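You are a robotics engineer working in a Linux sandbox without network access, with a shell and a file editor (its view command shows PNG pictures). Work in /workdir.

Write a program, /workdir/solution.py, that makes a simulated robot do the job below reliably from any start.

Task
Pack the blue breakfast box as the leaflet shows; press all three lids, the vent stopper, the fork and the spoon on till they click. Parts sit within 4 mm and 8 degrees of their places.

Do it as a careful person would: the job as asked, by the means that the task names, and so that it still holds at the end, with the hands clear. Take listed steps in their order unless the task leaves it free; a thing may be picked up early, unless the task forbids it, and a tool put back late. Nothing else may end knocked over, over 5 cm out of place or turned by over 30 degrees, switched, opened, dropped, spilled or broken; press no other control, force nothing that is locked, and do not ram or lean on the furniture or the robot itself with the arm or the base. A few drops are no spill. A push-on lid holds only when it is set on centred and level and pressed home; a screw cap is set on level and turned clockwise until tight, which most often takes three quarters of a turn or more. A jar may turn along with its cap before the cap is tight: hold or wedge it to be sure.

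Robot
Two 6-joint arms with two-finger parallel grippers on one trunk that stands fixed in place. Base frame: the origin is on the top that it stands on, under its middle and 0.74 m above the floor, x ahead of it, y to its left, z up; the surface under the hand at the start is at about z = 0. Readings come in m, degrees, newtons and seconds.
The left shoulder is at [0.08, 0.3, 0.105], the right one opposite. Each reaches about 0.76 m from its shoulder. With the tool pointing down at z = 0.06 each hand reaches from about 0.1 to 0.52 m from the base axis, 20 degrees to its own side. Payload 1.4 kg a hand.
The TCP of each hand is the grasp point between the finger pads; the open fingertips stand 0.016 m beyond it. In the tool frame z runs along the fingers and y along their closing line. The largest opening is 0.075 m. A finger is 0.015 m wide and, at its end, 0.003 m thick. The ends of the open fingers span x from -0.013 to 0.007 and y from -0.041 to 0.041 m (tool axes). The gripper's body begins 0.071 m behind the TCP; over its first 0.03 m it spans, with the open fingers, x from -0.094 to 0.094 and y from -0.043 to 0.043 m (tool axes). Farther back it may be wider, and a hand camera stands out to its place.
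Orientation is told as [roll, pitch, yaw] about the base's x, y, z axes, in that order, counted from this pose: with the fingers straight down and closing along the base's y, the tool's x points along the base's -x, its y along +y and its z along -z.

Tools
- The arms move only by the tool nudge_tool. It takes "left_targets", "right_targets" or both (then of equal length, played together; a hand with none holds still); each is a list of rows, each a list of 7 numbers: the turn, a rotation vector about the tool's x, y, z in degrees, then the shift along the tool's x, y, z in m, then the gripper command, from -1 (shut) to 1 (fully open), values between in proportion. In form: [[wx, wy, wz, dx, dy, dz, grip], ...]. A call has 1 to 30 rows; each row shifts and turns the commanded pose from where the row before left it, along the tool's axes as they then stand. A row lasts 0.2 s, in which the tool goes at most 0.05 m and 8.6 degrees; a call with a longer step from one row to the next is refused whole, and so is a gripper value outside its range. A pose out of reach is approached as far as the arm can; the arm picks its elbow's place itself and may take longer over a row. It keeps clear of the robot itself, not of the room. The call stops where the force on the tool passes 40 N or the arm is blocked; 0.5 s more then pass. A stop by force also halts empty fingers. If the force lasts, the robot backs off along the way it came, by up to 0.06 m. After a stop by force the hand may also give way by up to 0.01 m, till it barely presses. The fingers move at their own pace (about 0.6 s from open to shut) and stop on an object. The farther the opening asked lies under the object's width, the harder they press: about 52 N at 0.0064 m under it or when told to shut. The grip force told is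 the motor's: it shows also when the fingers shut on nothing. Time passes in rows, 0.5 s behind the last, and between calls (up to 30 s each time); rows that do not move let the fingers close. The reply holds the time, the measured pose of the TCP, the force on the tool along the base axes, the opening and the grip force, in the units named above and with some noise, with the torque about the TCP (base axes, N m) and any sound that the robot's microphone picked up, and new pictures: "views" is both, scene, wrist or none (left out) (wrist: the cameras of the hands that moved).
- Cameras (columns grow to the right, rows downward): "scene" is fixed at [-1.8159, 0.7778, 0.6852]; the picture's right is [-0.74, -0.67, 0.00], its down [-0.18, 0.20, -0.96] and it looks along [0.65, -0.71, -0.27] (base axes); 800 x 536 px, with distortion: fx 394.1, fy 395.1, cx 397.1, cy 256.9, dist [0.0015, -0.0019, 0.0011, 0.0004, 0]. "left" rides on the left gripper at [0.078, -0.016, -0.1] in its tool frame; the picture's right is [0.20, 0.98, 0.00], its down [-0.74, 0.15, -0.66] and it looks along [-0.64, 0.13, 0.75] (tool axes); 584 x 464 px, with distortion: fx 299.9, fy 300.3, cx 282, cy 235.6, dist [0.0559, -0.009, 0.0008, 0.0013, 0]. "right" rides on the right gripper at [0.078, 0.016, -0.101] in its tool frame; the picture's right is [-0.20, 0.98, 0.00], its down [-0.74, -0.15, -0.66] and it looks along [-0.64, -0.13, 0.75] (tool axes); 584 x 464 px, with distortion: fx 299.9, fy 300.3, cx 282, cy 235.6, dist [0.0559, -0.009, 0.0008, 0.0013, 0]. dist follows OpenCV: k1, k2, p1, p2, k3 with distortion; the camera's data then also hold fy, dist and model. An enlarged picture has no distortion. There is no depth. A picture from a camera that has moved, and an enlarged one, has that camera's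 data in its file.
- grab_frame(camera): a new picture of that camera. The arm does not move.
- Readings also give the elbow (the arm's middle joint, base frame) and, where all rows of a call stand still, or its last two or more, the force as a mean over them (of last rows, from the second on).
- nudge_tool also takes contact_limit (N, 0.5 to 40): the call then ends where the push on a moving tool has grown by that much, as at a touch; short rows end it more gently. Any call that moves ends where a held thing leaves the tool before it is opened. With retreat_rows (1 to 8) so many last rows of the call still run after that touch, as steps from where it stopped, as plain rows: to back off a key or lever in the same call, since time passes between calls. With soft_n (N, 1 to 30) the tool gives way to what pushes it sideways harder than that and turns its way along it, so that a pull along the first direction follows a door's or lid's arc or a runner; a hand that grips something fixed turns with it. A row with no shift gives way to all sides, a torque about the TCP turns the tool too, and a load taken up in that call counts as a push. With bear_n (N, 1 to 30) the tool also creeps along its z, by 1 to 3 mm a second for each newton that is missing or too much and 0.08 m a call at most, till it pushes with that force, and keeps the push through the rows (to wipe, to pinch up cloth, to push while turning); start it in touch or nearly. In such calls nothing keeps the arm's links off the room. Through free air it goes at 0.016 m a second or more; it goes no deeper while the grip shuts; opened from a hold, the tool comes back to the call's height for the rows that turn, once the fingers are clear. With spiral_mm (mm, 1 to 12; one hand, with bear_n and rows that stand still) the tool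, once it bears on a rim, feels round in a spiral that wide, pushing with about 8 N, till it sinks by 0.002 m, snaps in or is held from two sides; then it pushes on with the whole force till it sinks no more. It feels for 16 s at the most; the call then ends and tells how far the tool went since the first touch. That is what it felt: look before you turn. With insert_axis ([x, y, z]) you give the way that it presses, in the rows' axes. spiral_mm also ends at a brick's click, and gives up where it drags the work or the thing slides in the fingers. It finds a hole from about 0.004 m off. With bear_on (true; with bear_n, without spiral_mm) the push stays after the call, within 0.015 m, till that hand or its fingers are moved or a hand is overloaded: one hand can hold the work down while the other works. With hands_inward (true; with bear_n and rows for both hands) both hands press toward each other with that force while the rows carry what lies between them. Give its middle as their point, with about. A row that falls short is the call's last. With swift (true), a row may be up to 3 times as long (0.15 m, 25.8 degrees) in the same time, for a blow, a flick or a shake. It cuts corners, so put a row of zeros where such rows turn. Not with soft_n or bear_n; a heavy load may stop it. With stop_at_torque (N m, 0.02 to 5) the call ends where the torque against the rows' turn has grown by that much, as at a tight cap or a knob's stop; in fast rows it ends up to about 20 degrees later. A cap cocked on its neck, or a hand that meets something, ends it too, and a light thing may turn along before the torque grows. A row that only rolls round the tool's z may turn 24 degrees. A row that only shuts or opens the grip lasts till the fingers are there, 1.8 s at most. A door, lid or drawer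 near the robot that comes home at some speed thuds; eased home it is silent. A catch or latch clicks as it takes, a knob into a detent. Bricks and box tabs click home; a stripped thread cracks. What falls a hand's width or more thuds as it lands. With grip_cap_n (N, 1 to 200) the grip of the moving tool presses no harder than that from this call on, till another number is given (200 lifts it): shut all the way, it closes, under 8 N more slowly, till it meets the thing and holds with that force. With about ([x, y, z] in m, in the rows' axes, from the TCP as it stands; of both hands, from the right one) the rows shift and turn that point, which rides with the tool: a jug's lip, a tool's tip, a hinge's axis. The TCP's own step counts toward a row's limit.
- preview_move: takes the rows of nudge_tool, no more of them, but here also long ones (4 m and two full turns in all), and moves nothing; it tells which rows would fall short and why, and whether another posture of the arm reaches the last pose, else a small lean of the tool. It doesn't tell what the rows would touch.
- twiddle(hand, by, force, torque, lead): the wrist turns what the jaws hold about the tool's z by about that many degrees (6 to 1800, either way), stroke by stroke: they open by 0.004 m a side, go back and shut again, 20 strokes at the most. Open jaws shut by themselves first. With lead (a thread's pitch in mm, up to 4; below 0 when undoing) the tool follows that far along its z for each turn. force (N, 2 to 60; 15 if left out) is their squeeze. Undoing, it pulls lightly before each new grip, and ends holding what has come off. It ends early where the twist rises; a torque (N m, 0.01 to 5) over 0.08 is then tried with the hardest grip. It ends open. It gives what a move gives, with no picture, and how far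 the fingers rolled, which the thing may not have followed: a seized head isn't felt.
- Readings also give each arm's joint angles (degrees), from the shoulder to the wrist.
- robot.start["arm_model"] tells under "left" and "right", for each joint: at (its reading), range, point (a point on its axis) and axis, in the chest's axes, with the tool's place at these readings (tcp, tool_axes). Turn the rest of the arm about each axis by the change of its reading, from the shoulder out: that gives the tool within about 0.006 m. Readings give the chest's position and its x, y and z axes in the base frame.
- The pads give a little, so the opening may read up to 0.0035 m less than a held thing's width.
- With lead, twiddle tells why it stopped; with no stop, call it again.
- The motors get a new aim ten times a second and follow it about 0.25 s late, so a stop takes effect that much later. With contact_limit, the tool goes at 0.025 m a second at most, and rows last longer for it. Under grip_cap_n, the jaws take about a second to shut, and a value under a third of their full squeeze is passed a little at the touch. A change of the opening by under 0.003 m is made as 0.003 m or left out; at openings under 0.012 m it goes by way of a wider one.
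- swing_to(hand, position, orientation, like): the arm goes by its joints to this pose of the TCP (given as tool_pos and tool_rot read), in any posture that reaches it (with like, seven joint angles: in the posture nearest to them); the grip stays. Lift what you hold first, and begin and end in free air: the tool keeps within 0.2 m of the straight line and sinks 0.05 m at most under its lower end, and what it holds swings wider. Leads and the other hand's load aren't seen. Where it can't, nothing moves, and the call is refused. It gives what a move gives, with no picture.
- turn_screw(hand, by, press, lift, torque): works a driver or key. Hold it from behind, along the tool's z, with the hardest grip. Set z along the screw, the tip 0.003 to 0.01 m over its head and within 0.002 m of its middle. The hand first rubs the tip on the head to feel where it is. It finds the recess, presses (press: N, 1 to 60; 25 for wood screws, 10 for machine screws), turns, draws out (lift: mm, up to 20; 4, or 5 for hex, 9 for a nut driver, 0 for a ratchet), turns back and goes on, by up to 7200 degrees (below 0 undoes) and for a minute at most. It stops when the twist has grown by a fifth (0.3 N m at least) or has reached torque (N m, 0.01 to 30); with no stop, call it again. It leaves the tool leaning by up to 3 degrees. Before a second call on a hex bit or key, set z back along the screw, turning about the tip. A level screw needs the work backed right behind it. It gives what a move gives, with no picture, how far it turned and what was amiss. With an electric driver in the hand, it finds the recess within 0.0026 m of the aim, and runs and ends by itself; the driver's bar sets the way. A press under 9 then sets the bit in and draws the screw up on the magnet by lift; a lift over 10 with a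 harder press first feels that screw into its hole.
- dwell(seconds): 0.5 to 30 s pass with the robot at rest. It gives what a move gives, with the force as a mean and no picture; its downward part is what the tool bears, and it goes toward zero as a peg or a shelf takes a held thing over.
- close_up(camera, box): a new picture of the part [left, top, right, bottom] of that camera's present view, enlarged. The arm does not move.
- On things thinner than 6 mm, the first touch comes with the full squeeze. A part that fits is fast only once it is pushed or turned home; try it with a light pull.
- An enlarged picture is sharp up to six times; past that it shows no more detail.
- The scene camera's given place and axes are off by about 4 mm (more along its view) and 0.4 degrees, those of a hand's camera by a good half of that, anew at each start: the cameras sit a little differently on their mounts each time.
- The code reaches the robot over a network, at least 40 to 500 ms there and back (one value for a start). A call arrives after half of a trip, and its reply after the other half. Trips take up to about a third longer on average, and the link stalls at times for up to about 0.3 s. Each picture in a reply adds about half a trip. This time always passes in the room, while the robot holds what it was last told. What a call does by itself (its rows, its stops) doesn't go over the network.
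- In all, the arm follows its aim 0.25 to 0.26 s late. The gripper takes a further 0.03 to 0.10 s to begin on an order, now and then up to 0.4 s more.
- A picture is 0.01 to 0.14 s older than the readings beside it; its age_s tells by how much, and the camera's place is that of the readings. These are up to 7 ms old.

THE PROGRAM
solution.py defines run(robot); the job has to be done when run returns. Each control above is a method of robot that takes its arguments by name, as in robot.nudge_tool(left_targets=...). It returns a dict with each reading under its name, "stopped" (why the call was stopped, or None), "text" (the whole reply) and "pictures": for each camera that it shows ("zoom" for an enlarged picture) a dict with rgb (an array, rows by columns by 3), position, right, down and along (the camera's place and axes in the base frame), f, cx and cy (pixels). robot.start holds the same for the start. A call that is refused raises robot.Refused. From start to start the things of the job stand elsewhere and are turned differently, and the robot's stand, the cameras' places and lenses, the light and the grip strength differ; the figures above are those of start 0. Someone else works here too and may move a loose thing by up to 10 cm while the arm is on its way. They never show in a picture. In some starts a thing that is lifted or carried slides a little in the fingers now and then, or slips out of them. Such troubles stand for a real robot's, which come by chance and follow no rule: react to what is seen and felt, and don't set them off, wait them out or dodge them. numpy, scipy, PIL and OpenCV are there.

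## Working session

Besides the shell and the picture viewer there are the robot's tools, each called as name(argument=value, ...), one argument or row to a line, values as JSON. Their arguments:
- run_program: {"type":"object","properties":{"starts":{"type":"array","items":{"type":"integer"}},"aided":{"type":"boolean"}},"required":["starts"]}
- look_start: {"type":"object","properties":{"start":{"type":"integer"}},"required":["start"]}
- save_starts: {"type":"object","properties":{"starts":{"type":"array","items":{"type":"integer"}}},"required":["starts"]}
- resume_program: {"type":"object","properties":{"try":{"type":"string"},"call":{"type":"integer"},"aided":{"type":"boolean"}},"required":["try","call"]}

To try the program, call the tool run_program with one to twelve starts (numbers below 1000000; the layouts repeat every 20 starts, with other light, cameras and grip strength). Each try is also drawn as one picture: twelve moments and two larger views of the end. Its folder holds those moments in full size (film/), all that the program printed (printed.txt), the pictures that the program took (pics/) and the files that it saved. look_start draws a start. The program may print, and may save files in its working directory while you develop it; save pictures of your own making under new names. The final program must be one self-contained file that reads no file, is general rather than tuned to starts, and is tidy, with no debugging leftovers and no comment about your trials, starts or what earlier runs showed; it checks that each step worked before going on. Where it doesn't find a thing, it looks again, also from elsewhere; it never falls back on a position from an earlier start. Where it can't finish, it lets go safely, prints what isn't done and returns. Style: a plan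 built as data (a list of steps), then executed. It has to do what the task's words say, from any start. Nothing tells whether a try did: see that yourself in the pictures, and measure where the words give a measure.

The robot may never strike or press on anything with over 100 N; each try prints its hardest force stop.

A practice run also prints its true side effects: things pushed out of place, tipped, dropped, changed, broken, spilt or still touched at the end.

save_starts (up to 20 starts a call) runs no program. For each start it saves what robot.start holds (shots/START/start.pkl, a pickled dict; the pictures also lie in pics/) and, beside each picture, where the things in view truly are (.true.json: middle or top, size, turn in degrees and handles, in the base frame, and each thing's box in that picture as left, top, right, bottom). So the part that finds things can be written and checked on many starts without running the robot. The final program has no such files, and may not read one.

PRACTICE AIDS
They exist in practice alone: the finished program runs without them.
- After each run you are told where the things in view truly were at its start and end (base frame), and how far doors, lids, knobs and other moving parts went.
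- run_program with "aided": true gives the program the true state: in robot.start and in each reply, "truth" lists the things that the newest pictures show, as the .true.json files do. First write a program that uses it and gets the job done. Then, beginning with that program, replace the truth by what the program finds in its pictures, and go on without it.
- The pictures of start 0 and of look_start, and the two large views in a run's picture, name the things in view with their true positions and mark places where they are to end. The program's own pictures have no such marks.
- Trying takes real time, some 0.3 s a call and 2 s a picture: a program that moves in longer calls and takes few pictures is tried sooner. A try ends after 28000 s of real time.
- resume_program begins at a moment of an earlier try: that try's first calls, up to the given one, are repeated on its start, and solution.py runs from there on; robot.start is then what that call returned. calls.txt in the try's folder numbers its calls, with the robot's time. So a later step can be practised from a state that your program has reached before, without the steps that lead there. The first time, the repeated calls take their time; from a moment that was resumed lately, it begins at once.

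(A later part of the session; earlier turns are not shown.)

```bash
cd /workdir; wc -l src/*.py; cat src/j_skills.py
```

```text
   110 src/a_geom.py
   117 src/b_chain.py
   120 src/c_shape.py
   183 src/d_parts.py
    42 src/d_tint.py
   160 src/e_view.py
    88 src/f_calib.py
   321 src/g_world.py
   288 src/h_arm.py
   218 src/i_holds.py
   471 src/j_skills.py
    69 src/k_plan.py
  2187 total


# -------------------------------------------------------------------- skills

SURVEY = np.radians([(8, 16, 83, 79, -33, 97), (7, -33, 125, 79, -36, 90), (-30, -24, 127, 75, -36, 87),
                     (-86, -48, 129, 73, -40, 91), (-25, -45, 127, 69, 36, -98), (-14, 6, 80, 79, 39, -93),
                     (22, -6, 87, 80, 36, -85), (108, -47, 128, 66, 36, -100)])
QUARTERS = block((0.15, 0.4), (0.05, 0.45), [0.02])
PARK = np.radians([65, -3, 85, 84, 0, 0])
TRIALS = [(0, 0, 15), (0, 8, 8), (0, -8, 8), *product((0, 3, -3), (0, 3, -3), [3])]


def note(*words):
    pass


def corners(shape, T):
    return apply(T, block(*zip(shape.low, shape.high)))


def stray(shape, T, seat):
    """How far a part at T is off its seat: the most that any of its corners is aside, and its height."""
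    turned = inverse(seat) @ T
    off = corners(shape, turned) - corners(shape, np.eye(4)) if shape.radius > 0.035 else turned[None, :3, 3]
    return norm(off[:, :2]).max(), off[:, 2].mean()


class Packer:
    """Carries out the steps with both arms."""

    def __init__(self, robot):
        self.arms = [Arm(robot, hand) for hand in MIRROR]
        self.world = World(THINGS)

    def other(self, arm):
        return self.arms[arm is self.arms[0]]

    def obstacles(self, arm):
        return self.world.shapes(arm.held) + self.other(arm).shapes()

    def travel(self, arm, q, alone=True):
        """Moves an arm to a posture, as a rule after parking the other one."""
        if arm.margin(q) < -10 * DEG:
            raise Setback('a pose is out of reach')
        if alone:
            self.park(self.other(arm))
        if np.abs(q - arm.q).max() > 1 * DEG:
            stopped = arm.follow(arm.route(q, self.obstacles(arm)))
            if stopped:
                arm.rise(HOVER / 2)
                raise Setback(stopped)
        if alone and norm(arm.tool[:3, 3] - arm.model.tool(q)[:3, 3]) > 25 * MM:
            raise Setback('the arm fell short')

    def park(self, arm):
        if np.abs(PARK * MIRROR[arm.hand] - arm.q).max() > 5 * DEG:
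            self.travel(arm, PARK * MIRROR[arm.hand], alone=False)

    def survey(self):
        """Looks over the table with each arm, calibrates the arms, and finds the things."""
        sets = []
        for arm in self.arms:
            sets.append([])
            for q in SURVEY * MIRROR[arm.hand]:
                arm.follow(np.linspace(arm.q, q, int(np.abs(q - arm.q).max() / 0.1) + 2)[1:])
                sets[-1].append(arm.look())
        calibrate(sets)
        self.world.fixtures = [(POLE, self.arms[0].model.foot)] + [
            (FOOT, arm.model.foot @ shift(*arm.model.chain.base[:2])) for arm in self.arms]
        self.world.survey(sum(sets, []))

    def vantages(self, arm, point, slant, distance, avoid=(), demerit=None):
        """Up to three postures, best first, in which the camera sees the point at about this slant and distance."""
        q, cameras = arm.stances
        away = cameras[:, :3, 3] - point
        local = -np.einsum('nji,nj->ni', cameras[:, :3, :3], away)
        aside = norm((local[:, :2] / local[:, 2:].clip(1e-3) - [0, -0.42]) / [0.3, 0.17])
        cost = (aside ** 4 + ((np.arccos(unit(away)[:, 2]) - slant) / (12 * DEG)) ** 2
                + (3 * np.log(norm(away) / distance)) ** 2 + 0.5 * np.abs(q - arm.q).max(1))
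        other = self.other(arm).shapes() + list(avoid)
        middles = [apply(T, shape.middle)[0] for shape, T in other]
        cost += 12 * ramp(cdist(cameras[:, :3, 3], middles).min(1), 0.28, 0.15)
        best = np.argsort(cost)[:200 if demerit else 60]
        room = np.minimum(gaps(arm.skin(q[best], OPEN), self.world.shapes(), 0.05) + 0.03,
                          gaps(arm.skin(q[best], OPEN), other, 0.08, table=False))
        found = []
        for _, i in sorted((cost[i] + 40 * (0.08 - gap) + (demerit(cameras[i, :3, 3]) if demerit else 0), i)
                           for i, gap in zip(best, room) if gap > 0.05):
            if len(found) < 3 and all(norm(away[i] - away[j]) > 0.1 for j in found):
                found.append(i)
        return list(q[found])

    def guess(self, thing, slack=3.0):
        tilted = thing.kind.tilts(thing.pose).min() > 2 * DEG and not thing.parent
        colour = self.world.tint(thing, thing.pose)
        return Guess(thing.kind.shape, colour, thing.pose, doubt(4 if tilted else 0.3, slack, slack, 1))

    def accept(self, thing, guess):
        """Takes a measured pose over if the fit was good; gives its match, or else 0."""
        note('sight', thing.name, twist(shift(*-thing.middle) @ guess.pose @ inverse(thing.pose) @ shift(*thing.middle)), guess)
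        good = merit(guess) > 0.3 and (guess.match > 0.55 or guess.shape.radius < 0.1)
        if good and thing.kind.shape.radius > 0.1:
            self.world.move(thing, guess.pose)
        elif good:
            thing.pose = guess.pose
        return good * guess.match

    def sight(self, thing, views, slacks=(3, 10)):
        """Measures a thing near where it should be, farther out if it fits badly there; gives 0 if it is not there."""
        guesses = []
        for slack in slacks:
            if not guesses or guesses[-1].match < 0.92:
                guesses.append(self.guess(thing, slack))
                if self.world.perched(thing, thing.pose):
                    guesses[-1].doubt = doubt(4, slack, slack, 5)
                fit(views, guesses[-1:], self.world.screens(thing), min(slack + 2, thing.kind.reach) * MM)
        return self.accept(thing, max(guesses, key=lambda guess: merit(guess) + 0.03 * (guess is guesses[0])))

    def examine(self, thing):
        """Looks at a part closely from several sides, to tell how it lies; tells whether it is there."""
        arm = min((arm for arm in self.arms if not arm.held), key=lambda arm: arm.reach_to(thing.middle))
        arm.opening, views, screens = OPEN, [], self.world.screens(thing)

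        def demerit(eye):
            hidden = any(shape.hides_at(T, eye, thing.middle, 5 * MM)[0] for shape, T in screens)
            return 10 * hidden + sum(8 * (unit(eye - thing.middle) @ unit(v.eye - thing.middle)) ** 6 for v in views)

        for _ in range(3):
            for q in self.vantages(arm, thing.middle, 45 * DEG, 0.22, demerit=demerit)[:1]:
                self.travel(arm, q)
                views.append(arm.look(corners(thing.kind.shape, thing.pose)))
        guess = self.world.orient(thing, views)
        if merit(guess) > 0.35:
            thing.pose, thing.doubtful = self.world.way_round(thing, guess.pose, views), False
        return not thing.doubtful

    def find(self, thing):
        """Looks for a thing that is not where it was, from more and more places."""
        note('find', thing.name)
        views, refuted = [], []
        last = np.r_[(0.3, 0) if thing.pose is None else thing.middle[:2], 0.02]
        arms = sorted((arm for arm in self.arms if not arm.held), key=lambda arm: arm.reach_to(last))
        rounds = [(arms[0], last)] + [(arm, None) for arm in arms]
        rounds += [(arm, point * [1, MIRROR[arm.hand][0], 1]) for arm in arms for point in QUARTERS]
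        for arm, point in rounds:
            arm.opening = OPEN
            for q in SURVEY * MIRROR[arm.hand] if point is None else self.vantages(arm, point, 20 * DEG, 0.3):
                self.travel(arm, q)
                views.append(arm.look())
                before, alone = thing.pose, len(self.world.family(thing)) == 1
                while len(views) > 1 and self.world.search([thing], views, refuted):
                    note('found', thing.pose[:3, 3] * 1000, lean_of(thing.pose) / DEG)
                    thing.doubtful = alone and thing.kind.portable
                    if not thing.doubtful or self.examine(thing):
                        thing.lost = False
                        return
                    refuted.append(thing.middle)
                    thing.pose = before
        raise DeadEnd(f'the {thing.name} is not to be seen')

    def tightness(self, arm, T):
        """Asks the robot about a tool pose that is close to its own body."""
        if not arm.cramped(T):
            return 0
        self.park(self.other(arm))
        return arm.tightness(T)

    def plan(self, thing, goals, rise, failed, direct=True):
        """The next carry of a part, unlike those that failed; unless direct, it ends on a free spot."""
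        planner = Planner(self.world, self.arms, thing, goals, rise)
        for carry in failed:
            planner.avoid(carry)
        carry = planner.choose(self.tightness, direct)
        note('carry', thing.name, carry and (carry.arm.hand, round(float(carry.cost), 1), 'relay' * carry.relay, *(int(np.arccos(-(T @ carry.hold)[2, 2]) / DEG + 0.5) for T in (carry.start, carry.seat @ inverse(carry.hold @ carry.in_hand)))))
        return carry

    def pick(self, carry, thing):
        """Closes in on a part, sighting it on the way, and grips it."""
        arm, box, lid = carry.arm, self.world['box'], self.world['box lid']
        marks = [thing.parent.base] if thing.parent else [thing]
        if not (thing.parent or lid.parent or thing is lid) and self.world.over_box(thing.middle):
            marks.insert(0, box)
        aside, tool = carry.start[:3, 3] - thing.pose[:3, 3], carry.start @ carry.hold
        arm.opening, thing.pose = OPEN, shift(*-aside) @ carry.start
        top = max(apply(t.pose, t.kind.shape.corners)[:, 2].max() for t in [thing] + marks)
        clear = top - (tool @ TIPS)[2, 3] + 10 * MM
        self.travel(arm, arm.model.joints(arm.above(tool, max(HOVER * ramp(tool[2, 0], -0.8, -0.4), clear + 15 * MM))))
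        for low in (False, True):
            view = arm.look()
            for mark in marks:
                if not self.sight(mark, [view]):
                    arm.rise(HOVER * low)
                    mark.lost = True
                    raise Setback(f'the {mark.name} is not where it was')
            tool = shift(*aside) @ thing.pose @ carry.hold
            way = way_out(thing.pose, tool)
            arm.opening = arm.roomiest(tool, carry.width + 2 * norm(aside), self.world.shapes(thing))
            if not low:
                arm.plumb(shift(*clear * way) @ tool, 8 * MM, grip_cap_n=thing.kind.squeeze)
        left = arm.lower(tool, clear - 6 * MM, way=way)
        note('down', left * 1000, twist(inverse(tool) @ arm.tool), aside * 1000)
        if left > 4 * MM:
            arm.rise(HOVER)
            raise Setback(f'the fingers did not get round the {thing.name}')
        if not arm.clasp(thing.kind, tool, carry.width):
            arm.grip(max(arm.reading('width') + 5 * MM, carry.width + 2 * PLAY))
            arm.rise(HOVER)
            thing.lost, thing.parent = True, None
            raise Setback(f'the {thing.name} is not in the hand')
        self.world.take(thing)
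        arm.held, arm.in_hand, arm.gripped = thing, carry.in_hand.copy(), carry.width
        arm.in_hand[[0, 2], 3] = (inverse(arm.tool) @ thing.pose)[[0, 2], 3]

    def let_go(self, arm, rise):
        thing, arm.held = arm.held, None
        thing.pose = arm.tool @ arm.in_hand
        arm.grip(arm.roomiest(arm.tool, arm.gripped, self.world.shapes(thing)))
        arm.rise(rise)

    def post_watcher(self, arm, T):
        """Puts the other hand's camera where it sees the held part from a new side, with the tool at T."""
        watcher, shape = self.other(arm), arm.held.kind.shape
        points = apply(T @ arm.in_hand, shape.points[::1 + len(shape.points) // 60])
        middle, hand = points.mean(0), hand_shapes(T, arm.gripped) + [(BRACKET, T)]
        own = unit((T @ arm.model.mount)[:3, 3] - middle)

        def demerit(eye):
            hidden = np.any([part.hides_at(at, eye, points, 3 * MM * (part is PALM)) for part, at in hand], axis=0)
            return 8 * hidden.mean() + 4 * (unit(eye - middle) @ own).clip(0) ** 4

        slant = (40 if shape is BOX_LID else 55) * DEG
        for q in self.vantages(watcher, middle, slant, 0.38, arm.shapes(arm.model.joints(T)), demerit)[:1]:
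            watcher.opening = OPEN
            self.travel(watcher, q, alone=False)
            return watcher

    def watch(self, watcher, mark, *others):
        """The watcher's view, set right by a mark whose pose is known; None if the mark does not show."""
        holder = self.other(watcher)
        view = watcher.look(np.vstack([corners(t.kind.shape, t.pose) for t in (mark, *others)]))
        view.load = [(shape, T) for shape, T in holder.shapes() if shape is not holder.held.kind.shape]
        fits = []
        for x, y, reach in TRIALS:
            if all(guess.match < 0.85 for guess, _ in fits):
                guess, moved = self.guess(mark, 0.1), copy(view)
                guess.doubt /= 5
                moved.place(view.camera @ shift(x * MM, y * MM))
                fit([moved], [guess], self.world.screens(mark), reach * MM, [moved])
                fits.append((guess, moved))
        guess, moved = max(fits, key=lambda pair: merit(pair[0]))
        note('watcher', mark.name, twist(shift(*-mark.middle) @ moved.camera @ inverse(view.camera) @ shift(*mark.middle)), *[g for g, _ in fits])
        return moved if guess.match > 0.55 and merit(guess) > 0.4 else None

    def peek(self, arm, base, watcher):
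        """Draws the held part away for a moment; gives the pose of what it hid, as seen from the watcher."""
        q = arm.q
        self.travel(arm, arm.lifted(q, 0.7), alone=False)
        view = watcher and self.watch(watcher, base)
        base.lost = not view
        if base.lost:
            raise Setback(f'the {base.name} is not where it was')
        self.travel(arm, q, alone=False)
        return inverse(view.camera) @ base.pose

    def measure_held(self, arm, views, others, free):
        """Fits the held part, along with other guesses; unless free, it is taken to sit in the hand as it did."""
        thing, tool = arm.held, views[0].tool
        screens = [(shape, T) for shape, T in self.world.screens(thing) if all(shape is not g.shape for g in others)]
        shape = sandwich(round(arm.reading('width') / MM + 0.5)) if thing.kind.shape is SANDWICH else thing.kind.shape
        sway = thing.kind.sway * DEG
        firm = np.r_[0.5 * DEG, 0.3 * sway, 0.5 * DEG, 2 * MM, 0.7 * MM, 1.5 * MM]
        held = Guess(shape, self.world.tint(thing, thing.pose), tool @ arm.in_hand, firm if free else firm / 5, tool)
        fit(views, others + [held], screens, (5 if free else 3) * MM, views[1:])
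        note('held', thing.name, twist(inverse(tool) @ held.pose @ inverse(arm.in_hand)), held)
        if free and held.match < 0.85:
            unsure = np.r_[0.7 * DEG, sway, 0.7 * DEG, 6 * MM, 0.7 * MM, 6 * MM]
            slides = [Guess(shape, held.colour, tool @ shift(z=z * MM) @ spin(1, angle) @ arm.in_hand, unsure, tool)
                      for z, angle in product((3, 10), (-sway, 0, sway))]
            for slid in slides:
                fit(views, [slid], screens + [(g.shape, g.pose) for g in others], 6 * MM)
            held = max([held] + slides, key=lambda guess: merit(guess) + 0.1 * (guess is held))
            note('slid?', twist(inverse(tool) @ held.pose @ inverse(arm.in_hand)), held)
        if merit(held) > 0.35:
            thing.pose, arm.in_hand = held.pose, inverse(tool) @ held.pose

    def line_up(self, arm, parent, watcher, hidden, free):
        """Measures the held part and what it goes to, with both cameras; tells whether that is still there.

        hidden is the pose from peek, if the part hides what it goes to.
        """
        thing, base, views = arm.held, parent.base, [arm.look()]
        if hidden is None:
            self.sight(base, views)
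            views += filter(None, [watcher and self.watch(watcher, base, thing)])
            fixed = self.guess(base)
            self.measure_held(arm, views, [fixed], free)
            base.lost = not self.accept(base, fixed)
        else:
            self.measure_held(arm, views, [], free)
            views += filter(None, [self.watch(watcher, thing)])
            if len(views) > 1:
                self.measure_held(arm, views, [], False)
                self.world.move(base, views[1].camera @ hidden)
        if free and parent is not base and not base.lost:
            self.sight(parent, views, [1])
            note('onto', ('truth', parent, parent.pose, self.world['box']))
        note('at', ('truth', thing, thing.pose, self.world['box']))
        return not base.lost

    def put(self, carry, step):
        """Lowers the held part into its seat, presses it home if it clicks, and lets go; tells whether it went in."""
        arm, thing, parent = carry.arm, carry.arm.held, self.world[step.into]
        clear, meet, seat = step.clear * MM, step.meet * MM, inverse(parent.pose) @ carry.seat

        def above(height=0):
            return shift(z=height) @ parent.pose @ seat @ inverse(arm.in_hand)

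        def look(free):
            if not self.line_up(arm, parent, watcher, hidden, free):
                arm.rise(clear + 30 * MM - arm.height_over(above()))
                raise Setback(f'the {parent.base.name} is not where it was')

        self.travel(arm, arm.model.joints(above(clear + 15 * MM)))
        watcher = self.post_watcher(arm, above(meet))
        arm.grip(arm.opening)
        arm.snapped = False
        for _ in range(3):
            hidden = self.peek(arm, parent, watcher) if thing.kind.shape is BOX_LID else None
            look(True)
            arm.lower(above(meet + 9 * MM), clear - meet - 6 * MM)
            look(meet > 0)
            arm.lower(above(), meet + 6 * MM, meet + 3 * MM)
            self.line_up(arm, parent, watcher, hidden, False)
            parent.base.lost = False
            aside, high = stray(thing.kind.shape, thing.pose, parent.pose @ seat)
            note('down', aside * 1000, high * 1000, arm.height_over(above()) * 1000)
            if step.clicks and not arm.snapped and aside < 2.5 * MM and high < meet + 2.5 * MM:
                arm.press()
                note('pressed', arm.snapped, twist(inverse(above()) @ arm.tool))
            if arm.snapped if step.clicks else aside < 4 * MM and high < 3.5 * MM:
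                self.let_go(arm, clear + 10 * MM)
                thing.join(parent, step.pose)
                return True
            arm.rise(clear + 15 * MM - high)
        return False

    def set_down(self, carry):
        """Lays the held part on a free spot."""
        arm, thing = carry.arm, carry.arm.held
        self.travel(arm, arm.model.joints(arm.above(carry.seat @ inverse(arm.in_hand), HOVER * 0.75)))
        arm.lower(carry.seat @ inverse(arm.in_hand), 5 * MM)
        self.let_go(arm, HOVER)
        thing.pose, thing.doubtful = carry.seat, lean_of(carry.start) > 30 * DEG

    def inspect(self, thing):
        """Looks down on a part that was put in, until it matches well; gives the seat nearest to it."""
        base, sightings = thing.base, []
        arm = min(self.arms, key=lambda arm: arm.reach_to(thing.middle) + norm(arm.tool[:3, 3] - thing.middle) / 4)
        self.park(self.other(arm))
        arm.opening = OPEN
        for q in self.vantages(arm, thing.middle, 5 * DEG, 0.23):
            self.travel(arm, q)
            views = [arm.look()]
            if not self.sight(base, views):
                continue
            if base is thing:
                return thing.pose
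            seat = min(alike(thing.kind, base.pose @ thing.seat), key=lambda T: norm(rotvec(inverse(T) @ thing.pose)))
            thing.pose = shift(*(thing.pose - seat)[:2, 3]) @ seat
            if match := self.sight(thing, views):
                note('seated', twist(inverse(seat) @ thing.pose), ('truth', thing, thing.pose, self.world['box']))
                sightings.append((match, inverse(base.pose) @ thing.pose, inverse(base.pose) @ seat))
                if match > 0.85:
                    break
        if not sightings:
            thing.lost, thing.parent = True, None
            raise Setback(f'the {thing.name} is not in its place')
        thing.pose, seat = base.pose @ max(sightings, key=lambda sighting: sighting[0])[1:]
        return seat

    def adjust(self, thing, seat, failed):
        """Takes a part that is a little off its seat and shifts it there; tells whether there was room for that."""
        carry = self.plan(thing, alike(thing.kind, seat), HOVER, failed)
        if not carry:
            return False
        arm, parent = carry.arm, thing.parent
        offset = inverse(thing.pose) @ seat
        offset = shift(*offset[:2, 3]) @ spin(2, yaw_of(offset) * bool(thing.kind.period))
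        offset = inverse(carry.start) @ thing.pose @ offset @ inverse(thing.pose) @ carry.start
        self.pick(carry, thing)
        goal = thing.pose @ offset @ inverse(arm.in_hand)
        arm.rise(4 * MM)
        arm.lower(goal, 2.5 * MM)
        self.let_go(arm, HOVER)
        thing.parent = parent
        return True

    def in_place(self, step, failed):
        """Whether a part that was put in is where it belongs; if not, it is shifted there."""
        thing = self.world[step.part]
        seat = self.inspect(thing)
        off = twist(inverse(seat) @ thing.pose)
        aside, askew = norm(off[3:5]), abs(off[2]) * bool(thing.kind.period)
        if aside < step.play * MM and askew < 4 * DEG:
            return True
        if not step.loose:
            thing.parent = None
        elif not self.adjust(thing, seat, failed):
            if aside < 4 * MM and askew < 8 * DEG:
                return True
            raise DeadEnd(f'there is no room to shift the {thing.name}')
        return False

    def do(self, step):
        """Carries out a step, trying again after setbacks."""
        thing, parent = self.world[step.part], self.world[step.into]
        failed, refused, stuck = [], False, False
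        for _ in range(16):
            carry = None
            try:
                for other in self.world.things.values():
                    if other.lost:
                        self.find(other)
                held = any(arm.held for arm in self.arms)
                goals, rise = alike(thing.kind, parent.pose @ step.pose), (step.clear + 15) * MM
                aside, high = min(stray(thing.kind.shape, thing.pose, goal) for goal in goals)
                if step.loose and not step.clicks and not held and aside < 10 * MM and abs(high) < 3 * MM:
                    thing.join(parent, step.pose)
                if thing.parent:
                    if self.in_place(step, failed):
                        return
                    continue
                if thing.doubtful and not held and not self.examine(thing):
                    thing.lost = True
                    continue
                carry = refused and held and self.plan(thing, goals, rise, failed, direct=False)
                carry = carry or self.plan(thing, goals, rise, failed)
                if not carry and (held or stuck):
                    raise DeadEnd(f'no hand can take the {thing.name} to its place')
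                if not carry:
                    thing.lost = stuck = True
                    continue
                if not held:
                    self.pick(carry, thing)
                    if thing.kind.soft:
                        carry.arm.rise(14 * MM, 0.7 * MM)
                    carry.arm.rise(HOVER - 14 * MM * thing.kind.soft)
                if carry.relay:
                    self.set_down(carry)
                    thing.doubtful |= refused
                refused = not carry.relay and not self.put(carry, step)
            except Setback as setback:
                note('setback', setback)
                if carry and not thing.lost and not carry.arm.held:
                    failed.append(carry)
        raise DeadEnd(f'the {thing.name} does not go into its place')

    def finish(self):
        """Lays down what a hand still holds, and takes the hands away."""
        for arm in sorted(self.arms, key=lambda arm: not arm.held):
            try:
                if arm.held:
                    carry = self.plan(arm.held, arm.held.pose[None], HOVER, [], False)
                    if carry:
                        self.set_down(carry)
                    else:
                        arm.lower(shift(z=-arm.height_over(np.eye(4))) @ arm.tool)
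                        self.let_go(arm, HOVER)
                self.park(arm)
            except Setback as setback:
                print(f'The {arm.hand} arm could not be put away: {setback}.')
```

```bash
cd /workdir; cat src/i_holds.py src/k_plan.py; grep -n "^#" runs/157_start556/log.txt | sed -n '/red pot/p' | cut -c1-200 | head -60
```

```text
# ---------------------------------------------------------- choosing a hold

PITCHES = np.radians([0, -10, 10, -20, 20, -30, 30, -40, 40, -45, 45, -50, 50])
ROUND = np.arange(24) * 15 * DEG
HOVER, PLAY, ASIDE = 60 * MM, 3 * MM, 10 * MM
RELAY, STEEP = 1.5, 0.57
OUTLINE = np.vstack([PALM.skin(40 * MM), BRACKET.corners[:8]])
PROFILE = np.vstack([OUTLINE, np.unique(FINGERS[0].corners * [1, 0, 1], axis=0)])


@dataclass
class Carry:
    """How an arm takes a part somewhere: the part's pose when gripped, the tool's pose on it, and its pose after.

    Close to the robot, the shutting fingers may first draw the part aside to where it is gripped.
    If they meet it aslant, it turns to lie flat between them; in_hand is its pose in the tool's frame after that.
    """
    cost: float
    arm: Arm
    start: np.ndarray
    hold: np.ndarray
    in_hand: np.ndarray
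    width: float
    seat: np.ndarray
    relay: bool


@cache
def holds(kind, tipped, boxed):
    """The poses of the tool on a part, as it picks and as it carries it, with the width and the cost of each."""
    found = []
    slants = [(roll * DEG, 0) for roll in kind.rolls] + [(np.sign(y) * 12 * DEG, y * MM) for y in kind.wedges * boxed]
    for rest, grips in list(zip(kind.rests, kind.grips.values()))[:None if tipped else 1]:
        for (rank, grip), flip, pitch, (roll, wedge) in product(enumerate(grips), (0, HALF), PITCHES, slants):
            tip, line, width = grip
            low_corner = shift(np.clip(pitch / (20 * DEG), -1, 1) * 4 * MM, 0, -16 * MM)
            deeper = shift(z=-abs(np.sin(roll)) * width * MM / 2)
            tips = inverse(rest) @ shift(*np.array(tip) * MM) @ deeper @ spin(2, line * DEG + flip) @ DOWN
            cost = 0.1 * (rank > 0) + 2 * (rank > 2) + abs(roll) / (4 * DEG) + abs(wedge) / (2 * MM)
            found.append((*(tips @ T @ spin(1, pitch) @ low_corner for T in (shift(y=wedge) @ spin(0, roll), shift())),
                          (width + 25 * abs(roll)) * MM, cost))
    return [np.array(column) for column in zip(*found)]


def alike(kind, T):
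    """The poses that are as good as T."""
    return T @ spin(2, np.arange(0, WHOLE - 0.01, kind.period) if kind.period else ROUND)


def way_out(T, tool):
    """The steepest way up along those sides of a part at T that the fingers shut on, for a unit of height."""
    across = unit(tool[:3, 1] - (tool[:3, 1] @ T[:3, 2]) * T[:3, 2])
    return (UP - across[2] * across) / (1 - across[2] ** 2)


def reach_cost(arm, tools, rise):
    """The cost of coming down on each tool pose from rise above; inf where the joints can't."""
    cost = np.full(tools.shape[:-2], np.inf)
    steep = (tools[..., 2, 2] < -STEEP) & (np.abs(tools[..., 2, 1]) < 0.45)
    tools = tools[steep]
    low, high, hover = (arm.margin(arm.model.joints(shift(z=z) @ tools)) for z in (0, rise, HOVER))
    margin, (shoulder, pole) = np.minimum(low, high), arm.berth(tools)
    awkward = ((np.arccos(np.clip(-tools[:, 2, 2], -1, 1)) / (25 * DEG)) ** 2 + 0.6 * ramp(tools[:, 2, 0], 0, -0.5)
               + 2 * ramp(margin, 12 * DEG, 0) ** 2 + (hover < 3 * DEG)
               + 3 * ramp(shoulder, 0.18, 0.135) ** 2 + 2 * ramp(pole, 0.16, 0.13))
    cost[steep] = np.where((margin > 3 * DEG) & (shoulder > 0.12), awkward, np.inf)
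    return cost


def strain(arm, tools, openings, rise, shapes):
    """The cost of reaching each tool pose, and of the little room that the hand has there."""
    flat, openings = tools.reshape(-1, 4, 4), np.broadcast_to(openings, tools.shape[:-2]).ravel()
    _, first, back = np.unique(flat.reshape(-1, 16).round(4) + 0.0, axis=0, return_index=True, return_inverse=True)
    cost = reach_cost(arm, flat[first], rise)
    able = np.flatnonzero(np.isfinite(cost))
    for some in np.array_split(able, len(able) // 40 + 1) if len(able) else ():
        skin = arm.skin(arm.model.joints(flat[first[some]]), openings[first[some]])
        on_the_way = np.hstack([skin[:, 2 * len(FINGER_SKIN):] + z * MM * UP for z in (6, 13, 22, 35)])
        room = np.minimum(gaps(skin, shapes, 8 * MM), gaps(on_the_way, shapes, 12 * MM) - 4 * MM)
        cost[some] += np.where(room > 0, 3 * ramp(room, 4 * MM, 0) ** 2 + 0.4 * ramp(room, 8 * MM, 4 * MM), np.inf)
    return cost[back].reshape(tools.shape[:-2])


@dataclass
class Site:
    """A place of a part: its alike poses, the tool's poses on them, and their costs, by arm, pose and hold."""
    ways: np.ndarray
    tools: np.ndarray
    costs: np.ndarray

    @cached_property
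    def asked(self):
        """The holds about which the robot has been asked."""
        return np.zeros(self.costs.shape, bool)

    @property
    def least(self):
        return self.costs.min(1)


class Planner:
    """Finds the best next carry of a part: to one of its goals, or else to a spot on the way there.

    A spot serves to change the arm or the hold, or to stand up a part that lies on its side.
    """

    def __init__(self, world, arms, thing, goals, rise):
        self.world, self.arms, self.thing = world, arms, thing
        self.tipped, self.boxed = thing.kind.rest_of(thing.pose) > 0, bool(world.over_box(thing.middle, 0))
        self.picks, self.holds, self.widths, self.ranks = holds(thing.kind, self.tipped, self.boxed)
        self.holder = next((arm for arm in arms if arm.held), None)
        if self.holder:
            self.picks = self.holds = np.vstack([self.holds, [inverse(self.holder.in_hand)]])
            self.widths, self.ranks = np.r_[self.widths, self.holder.gripped], np.r_[self.ranks, 0]
        self.start = self.in_hand() if self.holder else self.at_rest()
        self.goal = self.site(goals, self.holds, (-0.75 if thing.kind.soft else 0.5) * MM, rise, world.shapes(thing))
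        upward = self.goal.tools[..., 2, :3]
        self.goal.costs += np.where(upward[..., 0] < -0.55, np.inf, 6 * ramp(upward[..., 2], -0.82, -0.7))

    def site(self, ways, holds, play, rise, shapes, extra=0.0):
        tools = ways[:, None] @ holds
        extra = extra + self.ranks + 4 * (headroom(self.world.clutter * CLUTTER, apply(tools, OUTLINE)) < 0)
        costs = [strain(arm, tools, self.widths + 2 * play, rise, shapes) + extra for arm in self.arms]
        return Site(ways, tools, np.array(costs))

    def in_hand(self):
        """The site of a part that is held, with no hold but the present one."""
        costs = np.full((len(self.arms), 1, len(self.holds)), np.inf)
        costs[self.arms.index(self.holder), 0, -1] = 0
        return Site(self.thing.pose[None], self.thing.pose @ self.holds[None], costs)

    def at_rest(self):
        """The site where the part lies; holds that would catch another thing between the fingers are ruled out."""
        thing, world = self.thing, self.world
        ways = alike(thing.kind, thing.pose)
        cramped = not self.boxed and self.arms[0].cramped(shift(*thing.middle) @ DOWN)
        asides = np.repeat([0, ASIDE, -ASIDE] if cramped and thing.kind.stable else [0], len(ways))
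        ways = np.resize(ways, (len(asides), 4, 4)) @ np.array([shift(y=aside) for aside in asides])
        asides = np.abs(asides[:, None])
        play, rise = (MM, HOVER) if self.boxed else (PLAY, HOVER / 2)
        shapes = world.shapes(thing) if thing.kind.soft else world.shapes()
        site = self.site(ways, self.picks, asides + play, rise, shapes, asides / ASIDE)
        jaws = np.array([block((-5 * MM, 5 * MM), np.linspace(-0.5, 0.5, 25) * w, (0, 15 * MM)) for w in self.widths])
        jaws = apply(site.tools, jaws)
        caught = gaps(np.concatenate(jaws), world.screens(thing, thing.parent), 1 * MM, table=False) < 0
        site.costs[:, caught.reshape(jaws.shape[:2])] = np.inf
        return site

    def avoid(self, carry):
        """Makes picks like that of a failed carry cost more."""
        apart = inverse(carry.start @ carry.hold) @ self.start.tools
        angles = np.arccos(np.clip((np.trace(apart, axis1=2, axis2=3) - 2) / 2, -1, 1))
        near = norm(apart[..., :3, 3]) < 0.05
        self.start.costs[self.arms.index(carry.arm)] += 2.5 * ramp(angles, 90 * DEG, 0) * near

    def spread(self, first, spots):
        """The cost of getting from a site to each spot, by way of others; all are given by the costs of their holds."""
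        held = first
        for _ in range(1 + 2 * self.tipped):
            there = (spots + held).min((1, 2)) + RELAY
            held = np.minimum(first, (spots + there[:, None, None]).min(0))
        return there

    def detour(self, T):
        """The cost of how far a spot lies out of the way."""
        start, goal, spot = self.thing.pose[:2, 3], self.goal.ways[0, :2, 3], T[..., :2, 3]
        return norm(spot - start) + norm(spot - goal) - norm(goal - start)

    def spots(self):
        """The most promising sites for setting the part down."""
        thing, kind, relief = self.thing, self.thing.kind, self.world.relief(self.thing)
        poses, rough = [], []
        for rest in range(len(kind.rests) if self.tipped and not kind.period else 1):
            free = self.world.spots(thing, kind.rests[rest])
            free = free[np.argsort(norm(free[:, :2, 3] - self.goal.ways[0, :2, 3]))[:600 + 1200 * self.tipped]]
            poses.append(free[np.random.default_rng(0).permutation(len(free))[:150]])
            tools = np.array([alike(kind, T)[::1 if kind.period else 2] for T in poses[-1]])[:, :, None] @ self.holds
            down = tools[..., 2, 2] < -STEEP
            tools[down] *= (headroom(relief, apply(tools[down], PROFILE)) > 0.5 * MM)[:, None, None]
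            extra = self.ranks + self.detour(poses[-1])[:, None]
            rough.append(np.stack([reach_cost(arm, tools, HOVER).min(1) + extra for arm in self.arms], axis=1))
        through = sum(self.spread(end.least, np.vstack(rough)) for end in (self.start, self.goal))
        chosen = [some[i] for some, costs in zip(poses, np.split(through, np.cumsum([len(p) for p in poses])))
                  for i in np.argsort(costs)[:6] if np.isfinite(costs[i])]
        shapes = self.world.shapes(thing)
        return [self.site(alike(kind, T), self.holds, PLAY, HOVER, shapes, self.detour(T)) for T in chosen]

    def choose(self, tightness, direct=True):
        """The best carry whose two ends the robot allows, if there is one."""
        ends, spots = [self.goal] * direct, None
        while True:
            first, last = self.start.least, self.goal.least
            handy = (first + last).min() < first.min() + last.min() + 2 * RELAY
            if spots is None and not (direct and handy) and not self.thing.parent and self.thing.kind.stable:
                spots = self.spots()
                ends += spots
            if not ends:
                return None
            onward = np.r_[[0] * direct, self.spread(last, np.array([s.least for s in spots])) if spots else []]
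            totals = np.array([first + end.least + cost for end, cost in zip(ends, onward)])
            if not np.isfinite(totals.min()):
                return None
            end, arm, hold = np.unravel_index(totals.argmin(), totals.shape)
            poses = []
            for site in (self.start, ends[end]):
                way = site.costs[arm, :, hold].argmin()
                if not (site is self.start and self.holder or site.asked[arm, way, hold]):
                    tool = site.tools[way, hold]
                    same = (np.abs(site.tools - tool) < [0.1, 0.1, 0.1, 6 * MM]).all((2, 3))
                    site.costs[arm][same & ~site.asked[arm]] += tightness(self.arms[arm], tool)
                    site.asked[arm] |= same
                    break
                poses.append(site.ways[way])
            else:
                return Carry(totals.min(), self.arms[arm], poses[0], self.picks[hold], inverse(self.holds[hold]),
                             self.widths[hold], poses[1], ends[end] is not self.goal)


# ---------------------------------------------------------------------- plan

@dataclass
class Step:
    """Seats a part in another; the seat is x, y, z in mm and a turn in degrees.

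    clear, meet: how far above its seat it is clear of everything, and first meets what takes it, in mm.
    play: how far aside it may be seen afterwards, in mm.
    loose: whether it can be shifted about afterwards.
    """
    part: str
    into: str
    seat: tuple
    clear: float
    meet: float
    play: float
    loose: bool = False
    clicks: bool = False

    @property
    def pose(self):
        return shift(*np.array(self.seat[:3]) * MM) @ spin(2, self.seat[3] * DEG)


THINGS = [
    ('leaflet', 'leaflet', 'white'), ('one board', 'board', 'grey'), ('other board', 'board', 'grey'),
    ('box', 'box', 'blue'), ('box lid', 'box lid', 'pale'),
    ('long divider', 'long divider', 'pale'), ('short divider', 'short divider', 'pale'),
    ('first sandwich', 'sandwich', 'toast'), ('second sandwich', 'sandwich', 'toast'),
    ('red pot', 'pot', 'red'), ('red pot lid', 'pot lid', 'red'),
    ('green pot', 'pot', 'green'), ('green pot lid', 'pot lid', 'green'),
    ('stopper', 'stopper', 'orange'), ('fork', 'fork', 'orange'), ('spoon', 'spoon', 'orange'),
]

FILLING = [
    Step('long divider', 'box', (20.1, 0, 4, 0), 52, 50, 3.5),
    Step('short divider', 'box', (57.5, 0, 4, 90), 52, 50, 3.5),
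    Step('red pot', 'box', (58, -30.5, 4, 0), 52, 0, 2.9, loose=True),
    Step('green pot', 'box', (58, 30.5, 4, 0), 52, 0, 2.9, loose=True),
    Step('red pot lid', 'red pot', (0, 0, 28, 0), 25, 8, 2.3, loose=True, clicks=True),
    Step('green pot lid', 'green pot', (0, 0, 28, 0), 25, 8, 2.3, loose=True, clicks=True),
    Step('first sandwich', 'box', (-37.5, -27, 5, 0), 51, 0, 2.5, loose=True),
    Step('second sandwich', 'box', (-37.5, 27, 5, 0), 51, 0, 2.5, loose=True),
]
# A step whose part is already in only checks it, and shifts it back if need be.
LAST_LOOK = [replace(step, play=3) for step in FILLING[4:7]]
CLOSING = [
    Step('box lid', 'box', (0, 0, 48.3, 0), 15, 9, 5, clicks=True),
    Step('stopper', 'box lid', (74, 0, 6, 0), 25, 5, 5, clicks=True),
    Step('fork', 'box lid', (0, -43, 15, 0), 20, 7, 5, clicks=True),
    Step('spoon', 'box lid', (0, 43, 15, 0), 20, 7, 5, clicks=True),
]
PLAN = FILLING + LAST_LOOK + CLOSING


def run(robot):
    """Executes the plan, and tells what is left of it if it has to stop."""
    packer, left = Packer(robot), list(PLAN)
    try:
        packer.survey()
        while left:
            packer.do(left[0])
            left.pop(0)
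    except (DeadEnd, Setback, robot.Refused) as reason:
        parts = [step.part for step in left if step is left[0] or not packer.world[step.part].parent]
        print(f'Stopped, as {reason}. Not done:', ', '.join(dict.fromkeys(parts)))
    packer.finish()
31:#34/16 search red pot [237.4 296.4  10. ] 0.00266 m0.95 s310
32:#34/16 search red pot lid [288.2 390.9   8.3] 19.6 m0.94 s869
129:#111/40 STEP red pot
132:#113/40 carry red pot ('left', 3.4, '', 20, 20)
134:#115/41 sight red pot [-0.0 0.0 -0.1 0.0 2.2 0.2] m1.00 s159
136:#117/42 sight red pot [0.0 -0.0 0.4 0.4 -0.2 0.0] m0.99 s171
148:#127/44 held red pot [-0.0 0.5 -0.0 0.3 -0.1 -0.3] m0.90 s293
155:#131/46 held red pot [0.0 -0.1 -0.0 0.0 0.0 -0.0] m0.95 s69
163:#136/48 held red pot [-0.0 -0.0 0.0 -0.1 0.0 0.0] m0.91 s59
172:#141/49 sight red pot [0.1 -0.0 -0.0 -1.5 0.6 -0.0] m1.00 s137
227:#182/58 STEP red pot lid
228:#182/58 carry red pot lid ('left', 2.4, '', 3, 20)
231:#185/59 sight red pot lid [-1.1 1.6 -0.5 -0.7 -0.2 -0.1] m0.98 s215
233:#187/60 sight red pot lid [-0.4 -0.0 0.2 0.7 0.7 0.0] m0.00 s206
235:#188/60 setback the red pot lid is not where it was
236:#188/60 find red pot lid
239:#192/62 search red pot lid [338.7 427.1   0. ] 0.00202 m0.89 s440
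244:#198/65 orient red pot lid 0.00328 m0.88 s636 102 m0.21 s812 180 m0.00 s943
245:#198/65 carry red pot lid ('left', 3.6, '', 20, 20)
247:#201/66 sight red pot lid [0.0 -0.0 0.1 -1.8 1.0 0.3] m0.88 s225
249:#203/67 sight red pot lid [-0.0 -0.1 0.1 0.5 0.7 -0.2] m0.70 s205
261:#214/69 held red pot lid [-0.1 0.6 0.0 0.6 -0.3 -1.1] m0.97 s239
263:#214/69 sight red pot [0.0 -0.0 0.0 -0.4 -0.3 0.6] m0.97 s65
270:#218/71 held red pot lid [-0.1 -1.3 0.0 0.9 -0.1 -0.4] m0.96 s201
272:#218/71 sight red pot [-0.0 0.0 0.0 0.0 0.0 0.0] m0.00 s0
281:#224/73 held red pot lid [-0.0 -0.3 0.0 0.0 -0.0 0.0] m0.93 s85
306:#237/74 sight red pot lid [0.0 0.0 -0.1 1.7 3.3 0.8] m1.00 s300
308:#237/74 carry red pot lid None
```

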